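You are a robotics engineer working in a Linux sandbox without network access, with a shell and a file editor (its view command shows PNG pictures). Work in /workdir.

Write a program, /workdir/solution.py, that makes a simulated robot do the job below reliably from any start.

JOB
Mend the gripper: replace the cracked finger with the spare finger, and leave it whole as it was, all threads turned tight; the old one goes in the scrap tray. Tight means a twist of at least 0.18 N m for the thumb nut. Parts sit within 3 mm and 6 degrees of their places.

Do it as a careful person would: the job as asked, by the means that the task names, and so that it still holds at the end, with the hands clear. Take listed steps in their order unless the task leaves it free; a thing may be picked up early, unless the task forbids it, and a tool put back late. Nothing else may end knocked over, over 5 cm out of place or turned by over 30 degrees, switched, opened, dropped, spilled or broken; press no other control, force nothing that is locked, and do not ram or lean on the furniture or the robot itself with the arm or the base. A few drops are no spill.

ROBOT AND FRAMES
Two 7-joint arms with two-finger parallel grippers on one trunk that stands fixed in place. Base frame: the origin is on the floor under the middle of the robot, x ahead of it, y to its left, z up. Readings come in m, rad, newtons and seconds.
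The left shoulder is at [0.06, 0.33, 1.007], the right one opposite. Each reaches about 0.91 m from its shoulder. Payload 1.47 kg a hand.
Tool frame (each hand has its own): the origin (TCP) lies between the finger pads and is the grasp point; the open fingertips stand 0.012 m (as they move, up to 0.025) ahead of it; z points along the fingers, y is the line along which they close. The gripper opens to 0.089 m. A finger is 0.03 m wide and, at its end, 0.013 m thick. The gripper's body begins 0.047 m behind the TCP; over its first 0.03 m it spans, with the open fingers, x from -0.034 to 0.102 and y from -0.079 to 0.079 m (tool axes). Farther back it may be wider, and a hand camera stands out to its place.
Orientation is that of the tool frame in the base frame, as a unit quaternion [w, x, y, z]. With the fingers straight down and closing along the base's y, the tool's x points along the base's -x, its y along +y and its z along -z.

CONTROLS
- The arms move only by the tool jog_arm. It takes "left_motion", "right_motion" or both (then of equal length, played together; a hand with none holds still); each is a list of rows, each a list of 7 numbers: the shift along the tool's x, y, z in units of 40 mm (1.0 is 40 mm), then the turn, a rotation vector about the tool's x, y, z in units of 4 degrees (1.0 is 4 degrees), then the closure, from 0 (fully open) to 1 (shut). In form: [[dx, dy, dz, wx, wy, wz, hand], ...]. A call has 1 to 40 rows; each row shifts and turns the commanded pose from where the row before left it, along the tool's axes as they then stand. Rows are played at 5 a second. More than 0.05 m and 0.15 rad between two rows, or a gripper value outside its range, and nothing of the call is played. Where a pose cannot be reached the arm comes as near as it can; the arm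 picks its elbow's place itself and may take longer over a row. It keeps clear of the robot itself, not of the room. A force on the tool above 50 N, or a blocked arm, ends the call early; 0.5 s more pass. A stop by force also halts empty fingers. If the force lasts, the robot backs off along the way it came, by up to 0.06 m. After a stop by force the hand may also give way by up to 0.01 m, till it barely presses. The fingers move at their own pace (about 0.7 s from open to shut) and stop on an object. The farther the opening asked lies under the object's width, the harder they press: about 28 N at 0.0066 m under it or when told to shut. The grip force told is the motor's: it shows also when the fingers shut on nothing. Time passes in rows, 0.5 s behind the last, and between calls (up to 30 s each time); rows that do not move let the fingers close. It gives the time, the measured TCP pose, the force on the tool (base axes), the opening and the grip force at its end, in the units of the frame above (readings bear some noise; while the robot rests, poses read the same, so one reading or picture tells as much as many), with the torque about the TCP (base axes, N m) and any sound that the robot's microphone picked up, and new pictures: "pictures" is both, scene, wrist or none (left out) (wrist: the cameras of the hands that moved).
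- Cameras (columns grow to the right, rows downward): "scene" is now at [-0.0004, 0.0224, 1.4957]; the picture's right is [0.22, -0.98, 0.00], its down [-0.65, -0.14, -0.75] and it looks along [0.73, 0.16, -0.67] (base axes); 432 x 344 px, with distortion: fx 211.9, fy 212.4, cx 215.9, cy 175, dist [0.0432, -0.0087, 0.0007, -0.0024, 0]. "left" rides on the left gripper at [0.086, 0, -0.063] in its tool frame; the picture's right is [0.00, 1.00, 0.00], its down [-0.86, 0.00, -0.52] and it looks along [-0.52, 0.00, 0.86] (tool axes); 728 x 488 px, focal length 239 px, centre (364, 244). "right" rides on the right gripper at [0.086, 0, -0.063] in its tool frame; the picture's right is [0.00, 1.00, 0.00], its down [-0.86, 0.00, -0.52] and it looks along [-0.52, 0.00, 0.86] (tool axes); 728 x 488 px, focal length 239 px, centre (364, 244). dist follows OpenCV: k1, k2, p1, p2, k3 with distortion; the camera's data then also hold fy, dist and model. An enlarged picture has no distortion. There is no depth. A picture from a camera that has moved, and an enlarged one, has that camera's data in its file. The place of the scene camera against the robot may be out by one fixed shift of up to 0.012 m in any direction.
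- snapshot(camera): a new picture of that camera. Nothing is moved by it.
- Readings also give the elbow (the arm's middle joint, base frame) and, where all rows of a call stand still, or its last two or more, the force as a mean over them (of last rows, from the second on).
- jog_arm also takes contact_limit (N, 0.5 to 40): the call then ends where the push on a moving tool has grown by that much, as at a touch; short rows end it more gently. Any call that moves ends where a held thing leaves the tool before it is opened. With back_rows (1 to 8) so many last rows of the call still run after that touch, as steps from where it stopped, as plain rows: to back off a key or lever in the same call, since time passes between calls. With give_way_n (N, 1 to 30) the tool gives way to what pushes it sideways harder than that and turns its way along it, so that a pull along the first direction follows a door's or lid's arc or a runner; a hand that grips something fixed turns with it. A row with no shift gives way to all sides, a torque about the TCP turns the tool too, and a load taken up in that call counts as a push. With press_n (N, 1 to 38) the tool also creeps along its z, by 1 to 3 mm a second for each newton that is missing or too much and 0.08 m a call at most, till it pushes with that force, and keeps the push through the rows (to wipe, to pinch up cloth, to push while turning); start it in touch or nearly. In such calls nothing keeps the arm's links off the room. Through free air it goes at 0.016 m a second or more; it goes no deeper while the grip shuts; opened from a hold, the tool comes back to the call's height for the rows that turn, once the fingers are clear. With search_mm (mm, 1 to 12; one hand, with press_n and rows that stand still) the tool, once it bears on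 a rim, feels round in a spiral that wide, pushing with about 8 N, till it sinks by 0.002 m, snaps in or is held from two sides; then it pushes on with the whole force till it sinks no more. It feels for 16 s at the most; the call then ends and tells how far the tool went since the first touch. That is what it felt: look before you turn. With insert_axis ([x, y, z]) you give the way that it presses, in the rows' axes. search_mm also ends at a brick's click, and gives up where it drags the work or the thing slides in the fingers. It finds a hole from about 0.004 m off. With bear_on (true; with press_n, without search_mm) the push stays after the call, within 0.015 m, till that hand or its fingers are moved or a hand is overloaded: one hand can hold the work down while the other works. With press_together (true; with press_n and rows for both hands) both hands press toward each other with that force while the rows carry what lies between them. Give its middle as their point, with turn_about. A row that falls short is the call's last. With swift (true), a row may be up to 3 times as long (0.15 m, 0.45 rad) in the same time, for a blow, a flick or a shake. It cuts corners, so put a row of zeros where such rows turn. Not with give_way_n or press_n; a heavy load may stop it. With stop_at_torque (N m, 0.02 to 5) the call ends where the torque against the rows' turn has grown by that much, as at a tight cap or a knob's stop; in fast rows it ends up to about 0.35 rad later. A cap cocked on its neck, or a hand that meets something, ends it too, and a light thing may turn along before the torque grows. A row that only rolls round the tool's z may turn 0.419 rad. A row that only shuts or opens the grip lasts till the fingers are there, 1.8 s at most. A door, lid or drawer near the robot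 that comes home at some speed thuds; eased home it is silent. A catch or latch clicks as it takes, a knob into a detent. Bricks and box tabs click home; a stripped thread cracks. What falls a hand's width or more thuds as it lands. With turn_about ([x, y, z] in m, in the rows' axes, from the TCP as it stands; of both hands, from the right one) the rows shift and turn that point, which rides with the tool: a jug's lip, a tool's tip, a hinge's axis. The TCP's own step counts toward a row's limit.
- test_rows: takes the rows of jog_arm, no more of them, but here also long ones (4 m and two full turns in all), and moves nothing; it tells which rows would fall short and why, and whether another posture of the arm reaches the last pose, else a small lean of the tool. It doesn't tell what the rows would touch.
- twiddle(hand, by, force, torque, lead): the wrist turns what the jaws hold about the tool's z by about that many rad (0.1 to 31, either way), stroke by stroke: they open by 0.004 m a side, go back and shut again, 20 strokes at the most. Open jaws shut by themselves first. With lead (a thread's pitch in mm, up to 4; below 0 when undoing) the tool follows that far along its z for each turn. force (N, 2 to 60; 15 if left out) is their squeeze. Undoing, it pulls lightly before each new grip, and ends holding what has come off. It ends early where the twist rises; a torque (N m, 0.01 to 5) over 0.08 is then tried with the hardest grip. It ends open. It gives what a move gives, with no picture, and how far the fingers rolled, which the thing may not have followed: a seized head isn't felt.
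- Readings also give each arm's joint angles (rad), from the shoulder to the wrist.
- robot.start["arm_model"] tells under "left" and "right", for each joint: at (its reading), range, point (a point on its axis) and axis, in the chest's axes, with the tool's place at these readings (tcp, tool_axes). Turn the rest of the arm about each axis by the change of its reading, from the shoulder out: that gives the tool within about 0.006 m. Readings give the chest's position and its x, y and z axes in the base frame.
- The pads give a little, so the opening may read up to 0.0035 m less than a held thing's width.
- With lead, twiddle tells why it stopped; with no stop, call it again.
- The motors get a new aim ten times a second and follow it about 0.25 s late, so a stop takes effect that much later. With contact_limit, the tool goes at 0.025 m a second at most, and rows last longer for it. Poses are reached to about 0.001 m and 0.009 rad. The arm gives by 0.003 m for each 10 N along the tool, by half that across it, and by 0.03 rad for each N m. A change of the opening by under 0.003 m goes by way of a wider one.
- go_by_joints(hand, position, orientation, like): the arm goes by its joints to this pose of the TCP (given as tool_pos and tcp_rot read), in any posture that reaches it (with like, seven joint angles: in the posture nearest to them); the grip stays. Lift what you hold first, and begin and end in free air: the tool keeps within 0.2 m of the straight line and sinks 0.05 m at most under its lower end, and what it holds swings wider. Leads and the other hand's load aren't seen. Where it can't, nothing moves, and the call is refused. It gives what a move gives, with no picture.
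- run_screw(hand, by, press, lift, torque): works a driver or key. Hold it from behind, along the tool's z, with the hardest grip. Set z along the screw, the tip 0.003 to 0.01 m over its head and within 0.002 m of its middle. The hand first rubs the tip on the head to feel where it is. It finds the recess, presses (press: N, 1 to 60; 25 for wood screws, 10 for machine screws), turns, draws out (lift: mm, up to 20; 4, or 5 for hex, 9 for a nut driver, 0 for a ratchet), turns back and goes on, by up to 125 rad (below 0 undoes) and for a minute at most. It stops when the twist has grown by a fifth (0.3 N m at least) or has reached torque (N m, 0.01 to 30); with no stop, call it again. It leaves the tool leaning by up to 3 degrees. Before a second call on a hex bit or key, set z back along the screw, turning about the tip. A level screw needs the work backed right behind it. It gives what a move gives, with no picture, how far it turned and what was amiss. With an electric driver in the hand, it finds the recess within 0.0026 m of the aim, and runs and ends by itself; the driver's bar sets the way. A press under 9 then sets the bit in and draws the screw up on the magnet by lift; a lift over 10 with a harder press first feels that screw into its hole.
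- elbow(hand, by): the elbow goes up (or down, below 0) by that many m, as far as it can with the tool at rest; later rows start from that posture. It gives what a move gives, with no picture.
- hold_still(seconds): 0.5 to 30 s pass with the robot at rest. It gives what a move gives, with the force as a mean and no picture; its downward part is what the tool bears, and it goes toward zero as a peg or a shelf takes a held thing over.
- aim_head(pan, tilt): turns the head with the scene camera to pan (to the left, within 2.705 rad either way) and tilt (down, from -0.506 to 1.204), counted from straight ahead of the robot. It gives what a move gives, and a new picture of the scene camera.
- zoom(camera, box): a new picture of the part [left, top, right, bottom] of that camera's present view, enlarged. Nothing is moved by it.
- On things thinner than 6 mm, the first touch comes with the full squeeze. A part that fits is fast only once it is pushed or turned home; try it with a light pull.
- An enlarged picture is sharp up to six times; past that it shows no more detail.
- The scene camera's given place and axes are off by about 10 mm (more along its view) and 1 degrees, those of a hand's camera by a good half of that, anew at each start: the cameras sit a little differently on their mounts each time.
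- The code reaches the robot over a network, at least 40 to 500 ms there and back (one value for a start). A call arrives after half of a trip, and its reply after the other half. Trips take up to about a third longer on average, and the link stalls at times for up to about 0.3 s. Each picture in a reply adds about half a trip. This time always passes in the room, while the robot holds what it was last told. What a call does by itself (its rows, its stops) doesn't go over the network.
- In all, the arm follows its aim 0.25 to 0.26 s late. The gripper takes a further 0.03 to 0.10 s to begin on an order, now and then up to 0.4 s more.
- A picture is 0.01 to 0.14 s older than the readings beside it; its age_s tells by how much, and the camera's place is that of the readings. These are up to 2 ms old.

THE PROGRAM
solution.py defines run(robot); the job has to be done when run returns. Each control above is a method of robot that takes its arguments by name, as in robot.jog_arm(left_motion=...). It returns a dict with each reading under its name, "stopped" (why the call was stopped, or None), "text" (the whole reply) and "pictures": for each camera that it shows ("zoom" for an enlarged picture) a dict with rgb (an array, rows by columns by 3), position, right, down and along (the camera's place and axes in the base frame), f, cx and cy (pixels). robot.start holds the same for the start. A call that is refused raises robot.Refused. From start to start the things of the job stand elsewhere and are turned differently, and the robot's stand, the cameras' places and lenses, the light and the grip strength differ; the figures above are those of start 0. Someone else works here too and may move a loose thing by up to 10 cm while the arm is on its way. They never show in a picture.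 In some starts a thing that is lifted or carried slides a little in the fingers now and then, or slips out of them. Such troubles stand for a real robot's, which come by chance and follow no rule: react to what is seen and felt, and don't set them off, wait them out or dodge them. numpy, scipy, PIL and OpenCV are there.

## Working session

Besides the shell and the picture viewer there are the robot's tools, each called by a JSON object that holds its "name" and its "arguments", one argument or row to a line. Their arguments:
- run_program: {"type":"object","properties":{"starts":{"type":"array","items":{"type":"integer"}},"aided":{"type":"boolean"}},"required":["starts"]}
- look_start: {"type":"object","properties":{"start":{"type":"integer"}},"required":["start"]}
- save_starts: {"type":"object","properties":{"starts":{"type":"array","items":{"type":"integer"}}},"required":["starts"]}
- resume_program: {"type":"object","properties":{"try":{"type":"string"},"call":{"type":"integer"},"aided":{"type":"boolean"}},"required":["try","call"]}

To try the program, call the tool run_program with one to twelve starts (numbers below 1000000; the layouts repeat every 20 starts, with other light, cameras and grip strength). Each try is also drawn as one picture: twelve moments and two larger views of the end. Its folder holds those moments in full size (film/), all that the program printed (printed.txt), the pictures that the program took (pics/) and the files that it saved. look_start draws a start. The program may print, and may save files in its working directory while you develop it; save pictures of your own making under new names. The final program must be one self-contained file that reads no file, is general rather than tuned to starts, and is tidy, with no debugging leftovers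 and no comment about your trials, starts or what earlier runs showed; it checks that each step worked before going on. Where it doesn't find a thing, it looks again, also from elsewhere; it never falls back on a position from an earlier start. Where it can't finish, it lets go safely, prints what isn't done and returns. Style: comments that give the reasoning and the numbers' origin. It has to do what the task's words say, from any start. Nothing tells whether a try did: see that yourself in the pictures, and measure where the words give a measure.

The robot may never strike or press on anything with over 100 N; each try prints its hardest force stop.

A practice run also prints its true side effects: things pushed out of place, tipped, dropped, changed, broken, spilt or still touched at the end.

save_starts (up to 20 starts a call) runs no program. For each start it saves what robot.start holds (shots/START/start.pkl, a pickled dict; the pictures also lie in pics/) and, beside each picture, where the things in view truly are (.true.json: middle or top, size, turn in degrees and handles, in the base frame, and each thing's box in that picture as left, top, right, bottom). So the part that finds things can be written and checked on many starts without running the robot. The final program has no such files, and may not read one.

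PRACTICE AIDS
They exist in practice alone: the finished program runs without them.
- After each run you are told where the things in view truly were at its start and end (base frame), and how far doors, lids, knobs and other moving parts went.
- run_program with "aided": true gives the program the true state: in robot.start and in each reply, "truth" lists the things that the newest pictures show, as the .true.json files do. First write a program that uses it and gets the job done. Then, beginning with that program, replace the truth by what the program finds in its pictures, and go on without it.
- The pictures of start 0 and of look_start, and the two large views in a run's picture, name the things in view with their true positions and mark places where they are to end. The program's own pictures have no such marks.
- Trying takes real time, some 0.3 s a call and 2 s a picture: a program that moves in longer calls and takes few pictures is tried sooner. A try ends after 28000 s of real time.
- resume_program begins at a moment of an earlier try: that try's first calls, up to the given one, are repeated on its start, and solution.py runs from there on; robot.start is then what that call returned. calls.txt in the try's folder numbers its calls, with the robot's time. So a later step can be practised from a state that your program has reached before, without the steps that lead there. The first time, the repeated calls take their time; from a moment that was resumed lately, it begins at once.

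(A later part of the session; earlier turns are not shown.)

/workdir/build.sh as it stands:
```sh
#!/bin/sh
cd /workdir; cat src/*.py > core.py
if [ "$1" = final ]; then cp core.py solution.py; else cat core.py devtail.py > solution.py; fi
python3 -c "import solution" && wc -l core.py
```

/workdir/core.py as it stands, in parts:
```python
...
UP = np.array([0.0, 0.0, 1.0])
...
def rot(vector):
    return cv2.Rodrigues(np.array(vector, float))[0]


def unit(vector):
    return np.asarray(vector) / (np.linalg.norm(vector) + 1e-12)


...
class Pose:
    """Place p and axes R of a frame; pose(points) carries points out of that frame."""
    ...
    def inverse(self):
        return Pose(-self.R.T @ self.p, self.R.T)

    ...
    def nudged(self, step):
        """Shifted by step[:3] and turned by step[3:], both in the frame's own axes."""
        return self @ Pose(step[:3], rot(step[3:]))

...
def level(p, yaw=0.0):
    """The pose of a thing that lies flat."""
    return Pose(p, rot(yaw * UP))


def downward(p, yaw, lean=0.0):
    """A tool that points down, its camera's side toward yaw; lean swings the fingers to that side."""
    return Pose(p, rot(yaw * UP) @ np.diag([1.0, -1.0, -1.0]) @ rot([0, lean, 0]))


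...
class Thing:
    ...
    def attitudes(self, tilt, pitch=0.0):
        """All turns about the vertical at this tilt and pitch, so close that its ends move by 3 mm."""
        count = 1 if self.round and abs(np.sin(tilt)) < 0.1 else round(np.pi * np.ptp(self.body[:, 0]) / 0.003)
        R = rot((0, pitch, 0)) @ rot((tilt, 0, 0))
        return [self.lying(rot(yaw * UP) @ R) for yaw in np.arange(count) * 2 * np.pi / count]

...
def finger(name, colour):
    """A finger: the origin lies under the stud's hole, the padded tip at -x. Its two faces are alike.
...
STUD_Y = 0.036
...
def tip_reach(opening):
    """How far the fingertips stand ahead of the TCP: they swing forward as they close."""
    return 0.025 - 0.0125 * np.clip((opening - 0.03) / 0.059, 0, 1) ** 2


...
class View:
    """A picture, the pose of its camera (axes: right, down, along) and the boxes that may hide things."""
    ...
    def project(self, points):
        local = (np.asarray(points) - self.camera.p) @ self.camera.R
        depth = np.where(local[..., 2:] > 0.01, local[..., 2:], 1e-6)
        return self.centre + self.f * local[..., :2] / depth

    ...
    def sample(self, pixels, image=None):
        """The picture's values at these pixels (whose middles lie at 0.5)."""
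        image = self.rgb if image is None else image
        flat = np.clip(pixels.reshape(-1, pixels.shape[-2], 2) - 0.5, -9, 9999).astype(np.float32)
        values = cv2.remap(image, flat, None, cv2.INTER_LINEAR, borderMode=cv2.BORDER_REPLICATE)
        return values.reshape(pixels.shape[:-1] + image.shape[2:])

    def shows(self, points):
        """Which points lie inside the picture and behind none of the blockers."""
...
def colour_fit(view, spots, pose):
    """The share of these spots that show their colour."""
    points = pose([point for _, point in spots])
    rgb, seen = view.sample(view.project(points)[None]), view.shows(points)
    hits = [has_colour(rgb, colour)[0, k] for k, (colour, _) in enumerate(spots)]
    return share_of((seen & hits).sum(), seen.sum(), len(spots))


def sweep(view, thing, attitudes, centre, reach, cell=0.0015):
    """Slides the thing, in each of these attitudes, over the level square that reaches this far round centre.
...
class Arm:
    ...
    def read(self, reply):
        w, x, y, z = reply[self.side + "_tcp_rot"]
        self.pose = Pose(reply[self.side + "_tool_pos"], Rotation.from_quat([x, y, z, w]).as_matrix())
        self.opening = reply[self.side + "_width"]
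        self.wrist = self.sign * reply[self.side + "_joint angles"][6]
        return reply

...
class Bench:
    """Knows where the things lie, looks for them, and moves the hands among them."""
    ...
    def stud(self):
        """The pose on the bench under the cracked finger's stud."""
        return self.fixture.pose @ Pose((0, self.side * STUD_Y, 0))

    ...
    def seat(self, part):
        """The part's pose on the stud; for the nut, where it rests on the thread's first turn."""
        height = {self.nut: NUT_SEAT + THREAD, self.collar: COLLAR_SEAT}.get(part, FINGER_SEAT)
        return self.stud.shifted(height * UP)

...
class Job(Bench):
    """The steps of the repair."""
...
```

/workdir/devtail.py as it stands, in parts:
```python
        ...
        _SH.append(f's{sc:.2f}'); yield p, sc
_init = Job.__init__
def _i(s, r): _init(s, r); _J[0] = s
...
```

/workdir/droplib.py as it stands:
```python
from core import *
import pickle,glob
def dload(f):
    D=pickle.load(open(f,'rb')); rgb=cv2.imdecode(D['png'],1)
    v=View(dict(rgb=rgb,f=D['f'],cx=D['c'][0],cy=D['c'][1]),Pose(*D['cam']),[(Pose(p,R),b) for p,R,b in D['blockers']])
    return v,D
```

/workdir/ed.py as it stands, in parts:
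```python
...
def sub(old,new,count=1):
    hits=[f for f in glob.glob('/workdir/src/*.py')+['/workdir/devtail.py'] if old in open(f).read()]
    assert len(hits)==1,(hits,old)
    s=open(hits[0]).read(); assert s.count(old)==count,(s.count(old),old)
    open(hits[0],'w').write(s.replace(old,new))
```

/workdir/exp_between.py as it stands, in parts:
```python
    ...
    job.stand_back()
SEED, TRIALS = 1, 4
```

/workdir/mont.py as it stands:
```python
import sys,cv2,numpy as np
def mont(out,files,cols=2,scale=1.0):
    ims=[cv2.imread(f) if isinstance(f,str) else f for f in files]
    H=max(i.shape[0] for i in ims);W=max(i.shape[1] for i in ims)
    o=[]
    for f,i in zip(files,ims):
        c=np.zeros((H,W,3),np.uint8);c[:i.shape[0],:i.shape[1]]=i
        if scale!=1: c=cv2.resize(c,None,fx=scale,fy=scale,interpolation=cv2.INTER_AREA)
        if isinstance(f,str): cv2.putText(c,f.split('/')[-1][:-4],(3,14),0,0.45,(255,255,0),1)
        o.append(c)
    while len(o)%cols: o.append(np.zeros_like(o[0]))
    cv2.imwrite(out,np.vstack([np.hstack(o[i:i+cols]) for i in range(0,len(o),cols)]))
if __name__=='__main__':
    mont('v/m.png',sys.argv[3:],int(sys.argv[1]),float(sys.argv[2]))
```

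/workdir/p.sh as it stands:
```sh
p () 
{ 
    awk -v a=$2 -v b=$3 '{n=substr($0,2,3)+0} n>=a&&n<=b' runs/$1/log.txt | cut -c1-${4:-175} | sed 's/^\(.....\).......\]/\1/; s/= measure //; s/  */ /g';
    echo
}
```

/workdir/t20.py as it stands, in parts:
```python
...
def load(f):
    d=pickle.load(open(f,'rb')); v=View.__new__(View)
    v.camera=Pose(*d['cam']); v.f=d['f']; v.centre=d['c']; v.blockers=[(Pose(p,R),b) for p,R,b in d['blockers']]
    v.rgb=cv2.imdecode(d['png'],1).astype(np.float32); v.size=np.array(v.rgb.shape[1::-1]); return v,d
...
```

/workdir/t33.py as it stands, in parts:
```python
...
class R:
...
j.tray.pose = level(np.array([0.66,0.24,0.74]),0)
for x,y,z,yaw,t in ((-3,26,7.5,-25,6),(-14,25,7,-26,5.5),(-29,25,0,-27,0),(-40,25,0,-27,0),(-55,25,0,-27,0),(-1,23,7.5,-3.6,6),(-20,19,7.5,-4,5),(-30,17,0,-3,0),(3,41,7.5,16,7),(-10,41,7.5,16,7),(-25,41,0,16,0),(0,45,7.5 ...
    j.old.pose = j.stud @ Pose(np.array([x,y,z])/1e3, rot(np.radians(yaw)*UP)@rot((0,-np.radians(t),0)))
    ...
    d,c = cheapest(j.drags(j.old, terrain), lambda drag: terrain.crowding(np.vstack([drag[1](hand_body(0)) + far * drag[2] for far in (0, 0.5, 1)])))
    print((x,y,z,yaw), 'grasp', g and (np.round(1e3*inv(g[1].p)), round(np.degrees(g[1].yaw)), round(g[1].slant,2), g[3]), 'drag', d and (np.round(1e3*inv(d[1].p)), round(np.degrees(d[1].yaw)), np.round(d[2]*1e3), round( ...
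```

View /workdir/v/m.png

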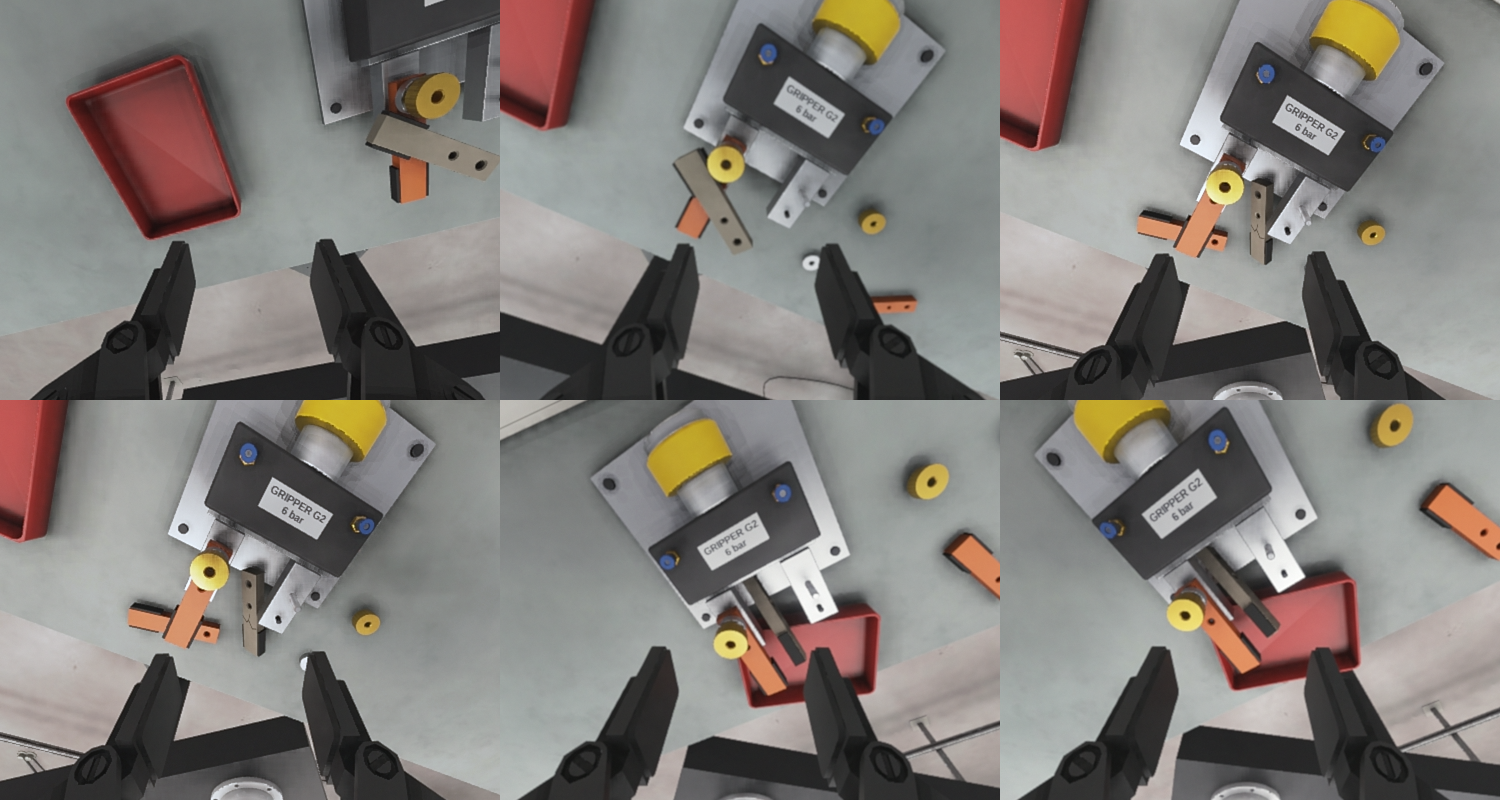

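```bash
cd /workdir && for d in runs/046_*; do grep -B1 "co=12" $d/log.txt | grep jog | sed 's/ q \[[^]]*\]//; s/stops so far.*//; s/stopped in row/row/; s/(.* hand)://; s/  */ /g' | cut -c1-130 | paste - - | cut -c1-230; echo; done; grep -l "passed its limit" runs/0[23]*/log.txt | tr '\n' ' '
```

```text
[118 338.8] jog l le=18 co=12 [-51.5 32.6 42.3] y-90.0 t179.3 F [ 2 -1 6] w 1.4 	[231 532.2] jog l le=40 co=6 [-5.5 34.6 45.4] y-89.9 t179.8 F [-2 0 3] w 1.7 row 40 TOUCH
[232 536.5] jog l le=18 co=12 [-34. 33.3 42.6] y-89.9 t179.3 F [2 0 6] w 1.9 	[254 576.1] jog r ri=29 co=6 [-62.8 30. 39.8] y90.1 t179.6 F [0 0 0] w 1.3 row 29 TOUCH
[255 580.5] jog r ri=18 co=12 [-91.3 29.7 37.4] y90.2 t179.8 F [0 0 2] w 1.3 row 18 the force on the tool passed its limit at 50 N	[307 680.8] jog r ri=18 co=12 [-87.4 13. 39.5] y90.1 t179.3 F [1 2 7] w 1.4 

[133 357.4] jog l le=22 co=6 [-40. 40.5 84. ] y-0.1 t179.7 F [0 0 0] w 1.9 row 22 TOUCH	[134 362.0] jog l le=18 co=12 [-62.3 19.9 82. ] y-0.1 t179.8 F [0 1 0] w 1.9 

[ 99 347.5] jog l le=31 co=6 [-52.3 34.2 39.5] y-90.0 t179.9 F [-1 2 5] w 2.2 	[100 349.7] jog l le=18 co=12 [-55.8 33.3 41. ] y-90.0 t179.3 F [0 0 2] w 3.2 row 7 TOUCH
[121 377.3] jog l le=32 co=6 [-53.8 33.7 40.2] y-89.9 t179.9 F [0 0 0] w 1.1 row 32 TOUCH	[122 381.7] jog l le=18 co=12 [-86.5 33.4 38.9] y-89.9 t179.8 F [1 0 3] w 1.6 
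[141 410.7] jog l le=26 co=6 [-70.2 26.2 39.3] y-89.6 t179.6 F [ 0 -1 1] w 1.1 row 26 TOUCH	[142 415.1] jog l le=18 co=12 [-101.5 26.7 38.6] y-89.5 t179.8 F [1 1 4] w 1.1 
[161 443.2] jog l le=16 co=6 [-84.7 26.4 40. ] y-89.9 t179.9 F [0 1 0] w 0.5 row 16 TOUCH	[162 447.0] jog l le=18 co=12 [-100.9 11.9 37.1] y-90.0 t180.0 F [ 0 -1 1] w 0.5 row 15 the force on the tool passed its limit at 
[218 547.9] jog r ri=37 co=6 [-39.2 36.9 53.8] y0.3 t179.8 F [ 0 -1 0] w 1.7 row 37 TOUCH 	[219 552.3] jog r ri=18 co=12 [-72.4 37.8 51.9] y0.3 t179.5 F [1 0 0] w 1.8 
[241 600.9] jog r ri=38 co=6 [-41.7 39.4 54.4] y-0.1 t179.8 F [0 0 1] w 0.0 row 38 TOUCH 	[242 605.2] jog r ri=18 co=12 [-71.9 39.6 50.6] y-0.1 t179.8 F [0 0 0] w 2.2 
[272 662.1] jog r ri=37 co=6 [-37.8 40. 55.8] y-0.1 t179.7 F [0 0 0] w 2.1 row 37 TOUCH 	[273 666.5] jog r ri=18 co=12 [-68.3 40.9 52.4] y-0.1 t179.7 F [0 0 0] w 2.1 
[351 758.0] jog l le=38 co=6 [-35.9 42.5 58. ] y0.2 t180.0 F [0 0 0] w 2.0 row 36 TOUCH 	[352 762.4] jog l le=18 co=12 [-56.2 22.9 55.3] y0.2 t180.0 F [0 0 0] w 2.0 
[375 802.7] jog r ri=25 co=6 [ 5.3 40. 79.3] y0.3 t179.7 F [0 0 1] w 1.7 row 24 TOUCH 	[376 807.1] jog r ri=18 co=12 [-24.2 40.8 73.3] y0.3 t179.7 F [ 0 -1 1] w 2.0 
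[397 847.3] jog l le=32 co=6 [-53.2 35. 41.8] y-90.4 t179.8 F [0 0 0] w 2.1 row 32 TOUCH 	[398 851.6] jog l le=18 co=12 [-83.7 35.4 38.2] y-90.4 t179.9 F [0 0 2] w 2.1 
[417 888.4] jog l le=18 co=12 [-81.5 7.3 39.1] y-89.9 t179.5 F [1 2 8] w 1.2 	[482 1028.2] jog l le=40 co=6 [-16.8 32.2 45. ] y-90.4 t179.7 F [0 1 1] w 0.0 row 40 TOUCH 
[483 1032.6] jog l le=18 co=12 [-48.1 33.2 42.3] y-90.5 t179.8 F [1 0 3] w 2.0 	[509 1086.0] jog l le=40 co=6 [-24. 34.3 45.1] y-90.0 t179.9 F [-1 1 0] w 1.5 row 40 TOUCH 
[510 1090.4] jog l le=18 co=12 [-54.8 33.6 41.6] y-90.0 t179.9 F [1 0 1] w 1.5 	[533 1139.6] jog l le=33 co=6 [-74.7 38.3 37.4] y-90.2 t179.9 F [-1 0 0] w 1.5 row 33 TOUCH 
[534 1143.9] jog l le=18 co=12 [-103.9 38. 37.4] y-90.2 t179.8 F [-1 1 6] w 0.0 	[581 1224.8] jog l le=31 co=6 [-59.4 28.4 40.9] y-90.0 t179.8 F [0 0 0] w 2.3 row 31 TOUCH 
[582 1229.1] jog l le=18 co=12 [-88.7 30.4 38.3] y-90.2 t179.6 F [1 0 3] w 2.3 	[613 1268.6] jog l le=16 co=6 [-79.5 25.5 38.4] y-89.7 t179.4 F [-1 0 0] w 1.9 row 16 TOUCH 
[614 1272.9] jog l le=18 co=12 [-109.3 23.7 37.3] y-89.9 t179.9 F [1 0 5] w 1.4 	

[155 452.8] jog l le=18 co=12 [-88. 21.7 39.7] y-89.9 t179.1 F [1 1 9] w 2.5 	[219 557.5] jog l le=30 co=6 [-61.5 36. 40.4] y-90.3 t179.6 F [0 0 0] w 1.5 row 30 TOUCH
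[220 561.7] jog l le=18 co=12 [-93.5 34.7 39.6] y-90.4 t179.4 F [ 1 -1 6] w 1.5 	[238 603.7] jog l le=32 co=6 [-89.8 28. 39.3] y-89.7 t179.7 F [0 0 0] w 1.3 row 32 TOUCH
[239 607.9] jog l le=18 co=12 [-109.3 6.7 36.7] y-89.9 t179.8 F [0 1 2] w 1.3 	

[196 456.7] jog l le=21 co=6 [-65.3 31.5 52.4] y-90.2 t179.7 F [-1 -1 3] w 1.2 	[197 460.9] jog l le=18 co=12 [-94.4 29.4 50.1] y-90.2 t179.4 F [1 0 4] w 1.2 
[297 603.8] jog r ri=31 co=6 [-47.9 39.8 41.8] y90.3 t179.7 F [-3 0 6] w 1.1 	[298 608.0] jog r ri=18 co=12 [-66.9 19.6 40.3] y90.4 t179.2 F [1 1 7] w 1.1 
[315 634.0] jog r ri=18 co=12 [-80.6 33.8 37.1] y89.9 t180.0 F [-2 -1 6] w 1.3 	[331 659.8] jog r ri=34 co=6 [-90.8 34.5 36.7] y90.1 t179.9 F [0 1 1] w 1.6 row 34 TOUCH
[332 663.9] jog r ri=18 co=12 [-120.7 35.5 36.7] y89.9 t179.7 F [0 0 6] w 2.4 	[365 717.6] jog l le=17 co=6 [ 9.1 195.5 36.9] y0.3 t179.9 F [0 0 1] w 2.3 row 17 TOUCH
[366 720.6] jog l le=18 co=12 [ 9.8 178.4 38. ] y0.0 t179.7 F [0 1 3] w 2.1 row 12 TOUCH	[427 806.9] jog r ri=31 co=6 [-56.7 35. 40.8] y90.0 t179.7 F [ 1 -1 0] w 2.1 row 31 TOUCH
[428 811.1] jog r ri=18 co=12 [-78. 16.3 39.2] y90.1 t179.6 F [0 1 4] w 2.1 	[446 843.1] jog l le=31 co=6 [-84.6 28.9 39.7] y-90.1 t179.9 F [1 0 1] w 1.2 row 31 TOUCH
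[447 847.2] jog l le=18 co=12 [-115.9 29.9 36.5] y-90.2 t179.7 F [-2 1 7] w 0.3 	

[126 375.2] jog r ri=28 co=6 [-63.5 2.9 39.9] y-0.3 t179.3 F [0 0 1] w 2.1 row 28 TOUCH	[127 379.3] jog r ri=18 co=12 [-81.1 -16.4 36.6] y-0.2 t179.0 F [0 1 7] w 0.1 

runs/026_start4/log.txt runs/032_start100/log.txt 
```

```bash
cd /workdir && cat > t35.py <<'EOF'
import sys,itertools
from droplib import *
v,D=dload('runs/046_start3017/sweep168.pkl')
old=finger('c','beige'); fx=level(np.array([0.657,0,0.74]),0)
for z in (0.056,0.060,0.064):
  for pitch in (0,0.15,-0.15):
    g,s=next(sweep(v,old,old.attitudes(0,pitch),fx((0,0,z)),0.09))
    print(z,pitch,np.round(1e3*fx.inverse()(g.p)),round(np.degrees(g.yaw)),round(s,2),round(colour_fit(v,old.spots,g),2))
P=Pose((0.616,0.025,0.80),rot(np.radians(55)*UP))@Pose((0.0365,0,0))
pts=P([p for _,p in old.spots]); rgb=v.sample(v.project(pts)[None]); print(rgb, cv2.cvtColor(rgb/np.float32(255),cv2.COLOR_RGB2HSV).round(2), v.shows(pts))
EOF
python3 t35.py; . ./p.sh; p 046_start3017 163 176 210 | sed 's/ q \[[^]]*\]//'
```

```text
0.056 0 [-61.  -8.  56.] -124 0.42 0.9
0.056 0.15 [-60.  -6.  58.] -127 0.37 0.7
0.056 -0.15 [-56.  -7.  69.] -120 0.41 0.82
0.06 0 [-59.  -6.  60.] -124 0.45 1.0
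0.06 0.15 [-57.  -4.  62.] -127 0.43 0.67
0.06 -0.15 [-54.  -8.  73.] -120 0.34 0.91
0.064 0 [-56.  -6.  64.] -124 0.44 1.0
0.064 0.15 [-56.  -4.  66.] -127 0.43 0.75
0.064 -0.15 [-51. -10.  77.] -120 0.3 0.91
[[[127.73633  121.3125   109.20508 ]
  [129.46094  123.83594  110.89844 ]
  [132.34082  126.34082  113.34082 ]
  [137.09375  130.58398  119.490234]
  [140.125    133.5625   121.50781 ]
  [ 93.79297   89.26172   80.74512 ]
  [137.61816  131.61816  118.75    ]
  [ 27.109375  25.609375  21.703125]
  [114.625    110.625    100.3125  ]
  [139.54297  147.       145.1875  ]
  [122.4668   117.0293   106.67969 ]
  [146.89453  154.       152.9375  ]]] [[[3.9200e+01 1.5000e-01 5.0000e-01]
  [4.1820e+01 1.4000e-01 5.1000e-01]
  [4.1050e+01 1.4000e-01 5.2000e-01]
  [3.7810e+01 1.3000e-01 5.4000e-01]
  [3.8850e+01 1.3000e-01 5.5000e-01]
  [3.9160e+01 1.4000e-01 3.7000e-01]
  [4.0920e+01 1.4000e-01 5.4000e-01]
  [4.3350e+01 2.0000e-01 1.1000e-01]
  [4.3230e+01 1.2000e-01 4.5000e-01]
  [1.6542e+02 5.0000e-02 5.8000e-01]
  [3.9330e+01 1.3000e-01 4.8000e-01]
  [1.7103e+02 5.0000e-02 6.0000e-01]]] [ True  True  True  True  True  True  True  True  True  True  True  True]
[163 445.4] jog l le=19 [-274. 427.6 306.4] y11.7 t179.8 F [0 0 0] w 59.6 
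[164 446.5] go_ l [-276.1 426. 306.4] y11.7 t179.9 F [0 0 1] w 59.6 
[165 452.2] jog r ri=26 [-17.9 35.3 173.9] y29.8 t174.5 F [0 0 0] w 60.0 
[165 452.2] = calibrate right True [ 88.3 -3.3 -65.9]
[171 452.2] right cracked finger s0.12 s0.11 s0.14 s0.14 s0.10 s0.15 s0.13 s0.12 s0.16 s0.15 s0.09 s0.15 s0.15 s0.14 None
[172 465.4] jog r ri=11 [ -23.2 -163.4 166.4] y12.6 t174.1 F [0 0 1] w 60.0 
[172 465.4] = OFF [-3.2 0.6 -3.6] 0.006
[172 465.4] = calibrate right True [ 88.3 -3.3 -65.9]
[176 465.4] right cracked finger s0.13 s0.11 s0.19 s0.17 s0.16 s0.18 s0.13 s0.11 s0.21 s0.18 s0.10 s0.17 s0.09 s0.09 None
```

```bash
cd /workdir && for f in runs/026_start4/log.txt runs/032_start100/log.txt; do grep -B2 "passed its limit" $f | sed 's/ q \[[^]]*\]//; s/  */ /g' | cut -c1-330; done; grep -h "passed its limit" runs/046_*/log.txt | sed 's/.*stopped in/stopped in/' | cut -c1-400; grep -l "passed its limit" runs/04[012]*/log.txt runs/0[01]*/log.txt 2>/dev/null | tr '\n' ' '
```

```text
[ 40 230.3] = measure right thumb nut 0.82 [ 1.3 -0.2 74.8] y0.2 t0.5
[ 40 230.3] = inspect right True [ 0.1 -0. 25.6] pitch 0.5
[ 41 232.3] jog r ri=10 [ -4.2 0.9 102.5] y0.3 t179.9 F [ 3 -2 -2] w 24.9 stopped in row 3 (right hand): the force on the tool passed its limit at 50 N (the readings are from after the stop) stops so far: 1, the hardest at 50 N
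--
[ 45 236.0] = measure right thumb nut 0.81 [-0.6 0.9 74.3] y0.3 t0.3
[ 45 236.0] = inspect right True [ 3.7 -0. 28.2] pitch 0.3
[ 46 238.2] jog r ri=10 [-11.9 0.4 103.5] y0.7 t179.3 F [ 4 0 -2] w 24.9 stopped in row 4 (right hand): the force on the tool passed its limit at 50 N (the readings are from after the stop) stops so far: 2, the hardest at 50 N
[ 90 315.9] = measure right gripper 0.93 [ 1.1 36.8 0.1] y-0.1 t0.3
[ 91 322.7] jog r ri=29 co=6 [-61.6 34.2 41.6] y90.0 t180.0 F [0 0 0] w 2.5 
[ 92 324.6] jog r ri=12 pr=6 [-66.8 28.1 35.9] y90.0 t180.0 F [0 0 0] w 2.5 stopped in row 7 (right hand): the force on the tool passed its limit at 50 N (the readings are from after the stop) stops so far: 1, the hardest at 50 N
stopped in row 18 (right hand): the force on the tool passed its limit at 50 N (the readings are from after the stop) stops so far: 1, the hardest at 50 N
stopped in row 15 (left hand): the force on the tool passed its limit at 50 N (the readings are from after the stop) stops so far: 1, the hardest at 50 N
```

```bash
cd /workdir && cp -r src src_ok043 && cat ed.py && cat > /tmp/e1.py <<'EOF'
from ed import sub
sub('''        The collar must show its face: edge on, it is two grey lines, which much else would fit.
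        """
        if part is self.collar and abs(unit(pose.p - view.camera.p) @ pose.R[:, 2]) < 0.15:
            return False
        twin = self.seat(part).nudged((0, -2 * self.side * STUD_Y, 0, 0, 0, 0))
        return (pose(part.body)[:, 2].min() > self.stud.p[2] - 0.005 and colour_fit(view, part.spots, pose) >= 0.5
                and np.linalg.norm(pose(part.middle) - twin(part.middle)) > 0.025)
''', '''        The collar must show its face: edge on, it is two grey lines, which much else would fit.
        The fingers differ in nothing but their colour, so each must show more of its own than of the other's.
        """
        if part is self.collar and abs(unit(pose.p - view.camera.p) @ pose.R[:, 2]) < 0.15:
            return False
        colour, other = colour_fit(view, part.spots, pose), {self.old: self.spare, self.spare: self.old}.get(part)
        if colour < 0.5 or (other and colour_fit(view, other.spots, pose) > colour):
            return False
        twin = self.seat(part).nudged((0, -2 * self.side * STUD_Y, 0, 0, 0, 0))
        across_twin = not part.round and abs(np.sin(pose.yaw - twin.yaw)) > 0.3
        return (pose(part.body)[:, 2].min() > self.stud.p[2] - 0.005
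                and (across_twin or np.linalg.norm(pose(part.middle) - twin(part.middle)) > 0.025))
''')
sub('''        """Ways to drag the part under the shut fingertips: (cost, (arm, tool pose, shift))."""
''', '''        """Ways to drag the part under the shut fingertips: (cost, (arm, tool pose, shift)).

        The hand may lean back from the fixture, so that its palm passes the sound finger's nut.
        """
''')
sub('''            for arm, turn, (x, y) in itertools.product(self.arms, range(4), offsets):
                tool = downward(point, self.stud.yaw + turn * np.pi / 2) @ Pose((x, y, -tip_reach(0)))
                strain = arm.strain(tool) + 40 * np.hypot(x, y)
''', '''            for arm, lean, turn, (x, y) in itertools.product(self.arms, (0, 0.2), range(4), offsets):
                tips = Pose(point, self.stud.R @ rot((0, -lean, 0))) @ downward(np.zeros(3), turn * np.pi / 2)
                tool = tips @ Pose((x, y, -tip_reach(0)))
                strain = arm.strain(tool) + 40 * np.hypot(x, y) + 3 * lean
''')
EOF
python3 /tmp/e1.py 2>&1 || PYTHONPATH=. python3 /tmp/e1.py; ./build.sh; sed -i 's/for x,y,z,yaw,t in ((/for x,y,z,yaw,t in ((-34,21,0,-48,0),(/; s/round(np.degrees(d\[1\].yaw)), /round(np.degrees(d[1].yaw)), round(d[1].slant,2), /' t33.py; python3 t33.py
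```

```text
import glob
def sub(old,new,count=1):
    hits=[f for f in glob.glob('/workdir/src/*.py')+['/workdir/devtail.py'] if old in open(f).read()]
    assert len(hits)==1,(hits,old)
    s=open(hits[0]).read(); assert s.count(old)==count,(s.count(old),old)
    open(hits[0],'w').write(s.replace(old,new))
1633 core.py
(-34, 21, 0, -48) grasp None drag (array([-52.,  35.,  37.]), -90, 0.2, array([-21., -21.,   0.]), np.float64(5.7)) 1.5
(-3, 26, 7.5, -25) grasp None drag (array([-21.,  34.,  44.]), -90, 0.0, array([-30.,   0.,   0.]), np.float64(5.7)) 0.6
(-14, 25, 7, -26) grasp None drag (array([-32.,  34.,  43.]), -90, 0.0, array([-30.,   0.,   0.]), np.float64(4.4)) 0.6
(-29, 25, 0, -27) grasp None drag (array([-51.,  34.,  37.]), -90, 0.2, array([-30.,   0.,   0.]), np.float64(3.5)) 1.5
(-40, 25, 0, -27) grasp None drag (array([-86.,  35.,  37.]), -90, 0.0, array([-21., -21.,   0.]), np.float64(2.4)) 1.5
(-55, 25, 0, -27) grasp (array([-124.,   60.,   27.]), -27, 0.0, 0.041999999999999996) drag (array([-129.,   56.,   37.]), 0, 0.0, array([-21., -21.,   0.]), np.float64(1.3)) 0.7
(-1, 23, 7.5, -3.6) grasp None drag (array([-61.,  27.,  40.]), -90, 0.0, array([-30.,   0.,   0.]), np.float64(2.9)) 0.5
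(-20, 19, 7.5, -4) grasp None drag (array([-88.,  24.,  40.]), -90, 0.0, array([-30.,   0.,   0.]), np.float64(2.2)) 0.4
(-30, 17, 0, -3) grasp (array([-108.,   21.,   29.]), -3, 0.2, 0.041999999999999996) drag (array([-98.,  21.,  37.]), -90, 0.0, array([-21., -21.,   0.]), np.float64(1.8)) 0.4
(3, 41, 7.5, 16) grasp None drag (array([-24.,  33.,  42.]), -90, 0.0, array([-30.,   0.,   0.]), np.float64(2.6)) 0.6
(-10, 41, 7.5, 16) grasp None drag (array([-60.,  27.,  39.]), -90, 0.0, array([-21., -21.,   0.]), np.float64(2.3)) 0.6
(-25, 41, 0, 16) grasp (array([-100.,   20.,   27.]), -164, 0.0, 0.041999999999999996) drag (array([-90.,  22.,  37.]), -90, 0.0, array([-21., -21.,   0.]), np.float64(1.3)) 0.3
(0, 45, 7.5, -8) grasp None drag (array([-60.,  35.,  40.]), -90, 0.0, array([-21., -21.,   0.]), np.float64(4.7)) 1.2
(-25, 50, 0, -8) grasp None drag (array([-111.,   59.,   34.]), 0, 0.2, array([-21., -21.,   0.]), np.float64(4.3)) 2.0
(-45, 50, 0, -8) grasp (array([-122.,   61.,   27.]), -8, 0.0, 0.041999999999999996) drag (array([-117.,   59.,   37.]), 0, 0.2, array([-21., -21.,   0.]), np.float64(2.2)) 0.8
(-60, 50, 0, -8) grasp (array([-132.,   60.,   27.]), -8, 0.0, 0.041999999999999996) drag (array([-132.,   59.,   37.]), 0, 0.0, array([-21., -21.,   0.]), np.float64(1.2)) 0.3
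```

```bash
cd /workdir && cat > t36.py <<'EOF'
import sys,glob,pickle
from core import *
old,spare=finger('c','beige'),finger('s','orange')
for f in sys.argv[1:]:
    D=pickle.load(open(f,'rb')); rgb=cv2.imread(f[:-3]+'jpg')[...,::-1]
    v=View(dict(rgb=rgb,f=D['f'],cx=D['c'][0],cy=D['c'][1]),Pose(*D['cam']),[(Pose(p,R),b) for p,R,b in D['blockers']])
    P=Pose((0.657-0.0766,-0.036-0.2387,0.7394),rot(np.radians(-57)*UP))
    pts=P([p for _,p in old.spots]); c=v.sample(v.project(pts)[None])
    print(f, colour_fit(v,old.spots,P), colour_fit(v,spare.spots,P), v.shows(pts).astype(int)); print(cv2.cvtColor(c/np.float32(255),cv2.COLOR_RGB2HSV)[0].T.round(2))
EOF
python3 t36.py runs/046_start3017/fit236*.pkl; python3 mont.py 2 0.6 runs/046_start3017/fit236*.jpg
python3 - <<'EOF'
s=open('/workdir/devtail.py').read()
if '_plaus' not in s:
    s=s.replace("_init = Job.__init__", """_plaus = Bench.plausible
def _pl(s, view, part, pose):
    r = _plaus(s, view, part, pose)
    if not part.round: _SH.append(f'c{colour_fit(view, s.old.spots, pose):.2f}/{colour_fit(view, s.spare.spots, pose):.2f}{"+" if r else "-"}')
    return r
Bench.plausible = _pl
_init = Job.__init__""")
    open('/workdir/devtail.py','w').write(s)
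EOF
```

```text
runs/046_start3017/fit236.pkl 0.6666666666666666 0.6666666666666666 [0 0 0 0 0 0 0 0 1 1 1 1]
[[2.0200e+01 2.0970e+01 2.1970e+01 2.1520e+01 2.1430e+01 2.1740e+01
  2.1740e+01 2.1780e+01 1.6059e+02 1.2229e+02 1.5042e+02 4.9900e+00]
 [7.3000e-01 7.1000e-01 7.0000e-01 6.9000e-01 6.9000e-01 6.8000e-01
  6.8000e-01 6.7000e-01 2.0000e-01 1.3000e-01 5.5000e-01 3.0000e-02]
 [8.2000e-01 8.0000e-01 8.0000e-01 7.9000e-01 8.0000e-01 7.9000e-01
  8.0000e-01 7.9000e-01 2.3000e-01 2.3000e-01 2.9000e-01 2.3000e-01]]
```

View /workdir/v/m.png

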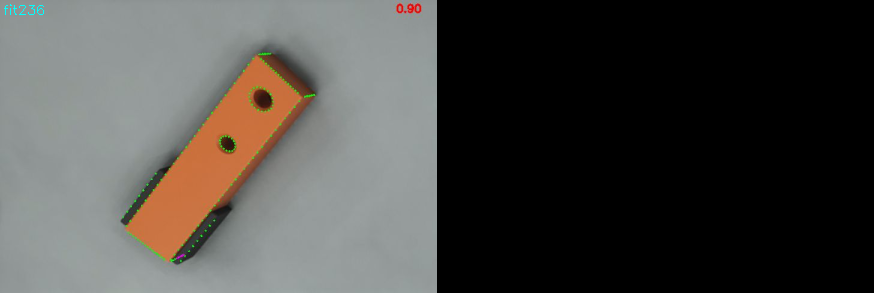

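```bash
cd /workdir && cat > /tmp/e2.py <<'EOF'
from ed import sub
sub('''        The fingers differ in nothing but their colour, so each must show more of its own than of the other's.
        """
        if part is self.collar and abs(unit(pose.p - view.camera.p) @ pose.R[:, 2]) < 0.15:
            return False
        colour, other = colour_fit(view, part.spots, pose), {self.old: self.spare, self.spare: self.old}.get(part)
        if colour < 0.5 or (other and colour_fit(view, other.spots, pose) > colour):
            return False
        twin = self.seat(part).nudged((0, -2 * self.side * STUD_Y, 0, 0, 0, 0))
        across_twin = not part.round and abs(np.sin(pose.yaw - twin.yaw)) > 0.3
        return (pose(part.body)[:, 2].min() > self.stud.p[2] - 0.005
''', '''        The black pads prove nothing, as all the fingers have them.
        """
        if part is self.collar and abs(unit(pose.p - view.camera.p) @ pose.R[:, 2]) < 0.15:
            return False
        spots = [(colour, point) for colour, point in part.spots if colour != "black"]
        twin = self.seat(part).nudged((0, -2 * self.side * STUD_Y, 0, 0, 0, 0))
        across_twin = not part.round and abs(np.sin(pose.yaw - twin.yaw)) > 0.3
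        return (pose(part.body)[:, 2].min() > self.stud.p[2] - 0.005 and colour_fit(view, spots, pose) >= 0.5
''')
sub('''_SH.append(f'c{colour_fit(view, s.old.spots, pose):.2f}/{colour_fit(view, s.spare.spots, pose):.2f}{"+" if r else "-"}')''',
    '''_SH.append(f'c{colour_fit(view, part.spots[:8], pose):.2f}/{colour_fit(view, part.spots, pose):.2f}{"+" if r else "-"}')''')
EOF
PYTHONPATH=. python3 /tmp/e2.py && ./build.sh && grep -n "def plausible" -A16 core.py; sed -i 's/SEED, TRIALS = 1, 4/SEED, TRIALS = 2, 4/' exp_between.py; cat core.py devtail.py exp_between.py > solution.py
```

```text
1631 core.py
1017:    def plausible(self, view, part, pose):
1018-        """Whether a fitted part is above the bench, shows its colour, and is not its twin on the sound side.
1019-
1020-        The collar must show its face: edge on, it is two grey lines, which much else would fit.
1021-        The black pads prove nothing, as all the fingers have them.
1022-        """
1023-        if part is self.collar and abs(unit(pose.p - view.camera.p) @ pose.R[:, 2]) < 0.15:
1024-            return False
1025-        spots = [(colour, point) for colour, point in part.spots if colour != "black"]
1026-        twin = self.seat(part).nudged((0, -2 * self.side * STUD_Y, 0, 0, 0, 0))
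1027-        across_twin = not part.round and abs(np.sin(pose.yaw - twin.yaw)) > 0.3
1028-        return (pose(part.body)[:, 2].min() > self.stud.p[2] - 0.005 and colour_fit(view, spots, pose) >= 0.5
1029-                and (across_twin or np.linalg.norm(pose(part.middle) - twin(part.middle)) > 0.025))
1030-
1031-    def guesses_near(self, part, pose):
1032-        """The ways in which a part may lie within a few mm of this pose.
1033-
```

{"name": "run_program", "arguments": {
  "starts": [3017,3014,116,3000,3001,3002,3004,3009]
}}

```text
start 3017: the program ran to its end; ended at 934 s after 409 calls; force stops 0; side effects: none; picture: runs/047_start3017/film.png
truly, at the start (base frame, m): orange finger middle [0.62, 0.036, 0.794], turned -90.0 degrees; clamp collar middle [0.657, 0.036, 0.804], turned -90.0 degrees; spare finger middle [0.56, -0.244, 0.746], turned -147.0 degrees; clamp collar middle [0.657, -0.036, 0.804], turned -90.0 degrees; thumb nut middle [0.657, 0.036, 0.817], turned -90.0 degrees; thumb nut middle [0.657, -0.036, 0.817], turned -90.0 degrees; cracked finger middle [0.621, -0.036, 0.794], turned -90.0 degrees; scrap tray top [0.66, 0.24, 0.744], turned 90.0 degrees; scrap tray middle [0.66, 0.24, 0.754], turned -90.0 degrees
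truly, at the end (base frame, m): orange finger middle [0.62, 0.036, 0.794], turned -90.0 degrees; spare finger middle [0.56, -0.244, 0.746], turned -147.0 degrees; clamp collar middle [0.577, -0.12, 0.744], turned -95.0 degrees; thumb nut middle [0.657, 0.036, 0.817], turned -90.0 degrees; thumb nut middle [0.656, -0.159, 0.749], turned -82.0 degrees; cracked finger middle [0.66, 0.241, 0.75], turned 87.0 degrees; scrap tray top [0.659, 0.243, 0.744], turned 90.0 degrees; scrap tray middle [0.659, 0.243, 0.754], turned -90.0 degrees
ok [ 7.  16.   9.5] y-32.8 t7.8 103
ok [ 1.1 39.4 10.1] y-4.2 t6.6 97
ok [-2.2 37.1  9.2] y6.2 t6.5 38
ok [-9.2 14.6  6.6] y-11.9 t5.0 66

start 3014: the program ran to its end; ended at 736 s after 318 calls; force stops 0; side effects: none; picture: runs/047_start3014/film.png
truly, at the start (base frame, m): orange finger middle [0.62, 0.036, 0.794], turned -90.0 degrees; clamp collar middle [0.657, 0.036, 0.804], turned -90.0 degrees; spare finger middle [0.701, -0.208, 0.746], turned 104.0 degrees; clamp collar middle [0.657, -0.036, 0.804], turned -90.0 degrees; thumb nut middle [0.657, 0.036, 0.817], turned -90.0 degrees; thumb nut middle [0.657, -0.036, 0.817], turned -90.0 degrees; cracked finger middle [0.621, -0.036, 0.794], turned -90.0 degrees; scrap tray top [0.66, 0.24, 0.744], turned 90.0 degrees; scrap tray middle [0.66, 0.24, 0.754], turned -90.0 degrees
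truly, at the end (base frame, m): orange finger middle [0.62, 0.036, 0.794], turned -90.0 degrees; clamp collar middle [0.657, 0.036, 0.804], turned -90.0 degrees; spare finger middle [0.701, -0.208, 0.746], turned 104.0 degrees; clamp collar middle [0.655, -0.14, 0.744], turned -75.0 degrees; thumb nut middle [0.657, 0.036, 0.817], turned -90.0 degrees; thumb nut middle [0.577, -0.119, 0.749], turned -174.0 degrees; cracked finger middle [0.656, 0.221, 0.75], turned -92.0 degrees; scrap tray top [0.66, 0.24, 0.744], turned 90.0 degrees; scrap tray middle [0.66, 0.24, 0.754], turned -90.0 degrees
ok [ 6.6 36.1  8.8] y-16.0 t6.7 78
ok [-14.8  29.8   6.9] y-24.8 t5.4 60
ok [-2.3 31.9  8. ] y-46.8 t9.1 80

start 116: the program ran to its end; ended at 1172 s after 542 calls; force stops 0; side effects: none; picture: runs/047_start116/film.png
truly, at the start (base frame, m): orange finger middle [0.464, -0.413, 0.794], turned -135.0 degrees; clamp collar middle [0.49, -0.439, 0.804], turned -135.0 degrees; spare finger middle [0.425, -0.362, 0.746], turned 147.0 degrees; clamp collar middle [0.439, -0.49, 0.804], turned -135.0 degrees; thumb nut middle [0.49, -0.439, 0.817], turned -135.0 degrees; thumb nut middle [0.439, -0.49, 0.817], turned -135.0 degrees; cracked finger middle [0.413, -0.464, 0.794], turned -135.0 degrees; scrap tray top [0.636, -0.297, 0.744], turned 45.0 degrees
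truly, at the end (base frame, m): orange finger middle [0.464, -0.413, 0.794], turned -135.0 degrees; spare finger middle [0.404, -0.336, 0.746], turned 118.0 degrees; clamp collar middle [0.324, -0.492, 0.744], turned -105.0 degrees; thumb nut middle [0.49, -0.439, 0.817], turned -135.0 degrees; thumb nut middle [0.353, -0.579, 0.749], turned -175.0 degrees; cracked finger middle [0.454, -0.435, 0.752], turned 13.0 degrees; scrap tray top [0.635, -0.299, 0.744], turned 45.0 degrees; scrap tray middle [0.635, -0.299, 0.754], turned -135.0 degrees
ok [-18.3  31.3   9. ] y-5.0 t3.1 43
ok [16.3 42.5 17.5] y-11.9 t91.4 156
Searching, as the cracked finger slipped out.
ok [-19.4  43.1   7.4] y67.6 t9.4 46
FAIL the cracked finger was not found [-7.3 46.3 94.8] y2.0 t0.4

start 3000: the program ran to its end; ended at 862 s after 415 calls; force stops 2, the hardest at 50 N; side effects: none; picture: runs/047_start3000/film.png
truly, at the start (base frame, m): orange finger middle [0.621, 0.136, 0.794], turned -90.0 degrees; clamp collar middle [0.657, 0.136, 0.804], turned -90.0 degrees; spare finger middle [0.54, -0.102, 0.746], turned -169.0 degrees; clamp collar middle [0.657, 0.064, 0.804], turned -90.0 degrees; thumb nut middle [0.657, 0.136, 0.817], turned -90.0 degrees; thumb nut middle [0.657, 0.064, 0.817], turned -90.0 degrees; cracked finger middle [0.621, 0.064, 0.794], turned -90.0 degrees; scrap tray top [0.66, 0.34, 0.744], turned 90.0 degrees; scrap tray middle [0.66, 0.34, 0.754], turned -90.0 degrees
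truly, at the end (base frame, m): orange finger middle [0.621, 0.136, 0.794], turned -90.0 degrees; spare finger middle [0.54, -0.102, 0.746], turned -169.0 degrees; clamp collar middle [0.597, 0.001, 0.744], turned -171.0 degrees; thumb nut middle [0.657, 0.136, 0.817], turned -90.0 degrees; thumb nut middle [0.637, -0.06, 0.749], turned 169.0 degrees; cracked finger middle [0.664, 0.33, 0.75], turned 62.0 degrees; scrap tray top [0.661, 0.338, 0.744], turned 89.0 degrees; scrap tray middle [0.661, 0.338, 0.754], turned -91.0 degrees
ok [-31.7  66.1   0.1] y27.7 t0.1 25
ok [ 3.3 15.7 10.9] y-23.0 t7.5 84
ok [13.8 27.2  8.5] y-12.9 t7.5 111
Searching, as the cracked finger slipped out.
ok [-9.6 58.2  5. ] y30.0 t4.3 82

start 3001: the program ran to its end; ended at 887 s after 376 calls; force stops 0; side effects: none; picture: runs/047_start3001/film.png
truly, at the start (base frame, m): orange finger middle [0.621, 0.136, 0.794], turned -90.0 degrees; clamp collar middle [0.657, 0.136, 0.804], turned -90.0 degrees; spare finger middle [0.68, -0.135, 0.746], turned 57.0 degrees; clamp collar middle [0.657, 0.064, 0.804], turned -90.0 degrees; thumb nut middle [0.657, 0.136, 0.817], turned -90.0 degrees; thumb nut middle [0.657, 0.064, 0.817], turned -90.0 degrees; cracked finger middle [0.621, 0.064, 0.794], turned -90.0 degrees; scrap tray top [0.66, 0.34, 0.744], turned 90.0 degrees; scrap tray middle [0.66, 0.34, 0.754], turned -90.0 degrees
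truly, at the end (base frame, m): orange finger middle [0.621, 0.136, 0.794], turned -90.0 degrees; spare finger middle [0.68, -0.135, 0.746], turned 57.0 degrees; clamp collar middle [0.656, -0.038, 0.744], turned -121.0 degrees; thumb nut middle [0.657, 0.136, 0.817], turned -90.0 degrees; thumb nut middle [0.577, -0.02, 0.749], turned 152.0 degrees; cracked finger middle [0.657, 0.341, 0.75], turned 90.0 degrees; scrap tray top [0.66, 0.34, 0.744], turned 90.0 degrees; scrap tray middle [0.66, 0.34, 0.754], turned -90.0 degrees
ok [15.2 41.9 13.2] y0.5 t8.4 70
ok [-6.8 38.1  8.8] y16.2 t6.0 49
ok [ 4.5 30.1  6.6] y-23.1 t5.9 91
ok [ 3.3 34.7  8.8] y7.7 t7.1 66

start 3002: the program ran to its end; ended at 985 s after 443 calls; force stops 0; side effects: none; picture: runs/047_start3002/film.png
truly, at the start (base frame, m): orange finger middle [0.62, 0.036, 0.794], turned -90.0 degrees; clamp collar middle [0.657, 0.036, 0.804], turned -90.0 degrees; spare finger middle [0.603, -0.207, 0.746], turned 105.0 degrees; clamp collar middle [0.657, -0.036, 0.804], turned -90.0 degrees; thumb nut middle [0.657, 0.036, 0.817], turned -90.0 degrees; thumb nut middle [0.657, -0.036, 0.817], turned -90.0 degrees; cracked finger middle [0.621, -0.036, 0.794], turned -90.0 degrees; scrap tray top [0.66, 0.24, 0.744], turned 90.0 degrees
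truly, at the end (base frame, m): orange finger middle [0.62, 0.036, 0.794], turned -90.0 degrees; spare finger middle [0.603, -0.207, 0.746], turned 105.0 degrees; clamp collar middle [0.574, -0.121, 0.744], turned -94.0 degrees; thumb nut middle [0.657, 0.036, 0.817], turned -90.0 degrees; cracked finger middle [0.652, 0.24, 0.75], turned -90.0 degrees; scrap tray top [0.66, 0.24, 0.744], turned 90.0 degrees; scrap tray middle [0.66, 0.24, 0.754], turned -90.0 degrees
ok [-24.1  24.9   6. ] y-45.0 t6.0 86
ok [-19.   45.8   8.9] y41.0 t90.4 163
ok [-24.6  47.5   6.2] y54.0 t4.3 25
ok [-3.6 38.1  9.9] y-11.0 t5.9 64

start 3004: the program ran to its end; ended at 811 s after 357 calls; force stops 1, the hardest at 52 N; side effects: none; picture: runs/047_start3004/film.png
truly, at the start (base frame, m): orange finger middle [0.671, 0.036, 0.794], turned -90.0 degrees; clamp collar middle [0.707, 0.036, 0.804], turned -90.0 degrees; spare finger middle [0.651, -0.196, 0.746], turned 121.0 degrees; clamp collar middle [0.707, -0.036, 0.804], turned -90.0 degrees; thumb nut middle [0.707, 0.036, 0.817], turned -90.0 degrees; thumb nut middle [0.707, -0.036, 0.817], turned -90.0 degrees; cracked finger middle [0.671, -0.036, 0.794], turned -90.0 degrees; scrap tray top [0.71, 0.24, 0.744], turned 90.0 degrees; scrap tray middle [0.71, 0.24, 0.754], turned -90.0 degrees
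truly, at the end (base frame, m): orange finger middle [0.671, 0.036, 0.794], turned -90.0 degrees; clamp collar middle [0.707, 0.036, 0.804], turned -90.0 degrees; spare finger middle [0.651, -0.196, 0.746], turned 121.0 degrees; clamp collar middle [0.748, -0.24, 0.744], turned -84.0 degrees; thumb nut middle [0.707, 0.036, 0.817], turned -90.0 degrees; thumb nut middle [0.646, -0.1, 0.749], turned -47.0 degrees; cracked finger middle [0.663, 0.013, 0.751], turned 56.0 degrees; scrap tray top [0.71, 0.24, 0.744], turned 90.0 degrees; scrap tray middle [0.71, 0.24, 0.754], turned -90.0 degrees; leaflet middle [1.022, 0.017, 0.873], turned -99.0 degrees
ok [10.5 31.1 10.5] y-21.8 t6.9 125
ok [10.5 42.  10.1] y-8.7 t6.7 98
FAIL the right arm was stopped on its way [-42.8  27.7   5.5] y-34.5 t6.5

start 3009: the program ran to its end; ended at 1291 s after 635 calls; force stops 1, the hardest at 50 N; side effects: none; picture: runs/047_start3009/film.png
truly, at the start (base frame, m): orange finger middle [0.62, 0.036, 0.794], turned -90.0 degrees; clamp collar middle [0.657, 0.036, 0.804], turned -90.0 degrees; spare finger middle [0.718, -0.199, 0.746], turned 125.0 degrees; clamp collar middle [0.657, -0.036, 0.804], turned -90.0 degrees; thumb nut middle [0.657, 0.036, 0.817], turned -90.0 degrees; thumb nut middle [0.657, -0.036, 0.817], turned -90.0 degrees; cracked finger middle [0.621, -0.036, 0.794], turned -90.0 degrees; scrap tray top [0.66, 0.24, 0.744], turned 90.0 degrees
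truly, at the end (base frame, m): orange finger middle [0.62, 0.036, 0.794], turned -90.0 degrees; spare finger middle [0.718, -0.199, 0.746], turned 125.0 degrees; thumb nut middle [0.657, 0.036, 0.817], turned -90.0 degrees; thumb nut middle [0.617, -0.161, 0.749], turned -153.0 degrees; cracked finger middle [0.664, 0.239, 0.75], turned -87.0 degrees; scrap tray top [0.66, 0.24, 0.744], turned 90.0 degrees; scrap tray middle [0.66, 0.24, 0.754], turned -90.0 degrees
ok [-7.4 55.6  2.7] y22.5 t6.9 87
ok [ 0.8 34.7  8.1] y-30.7 t7.3 144
ok [ 8.5 10.6 10.1] y-19.3 t7.2 106
ok [ 6.2 11.6  0. ] y4.6 t0.0 206
```

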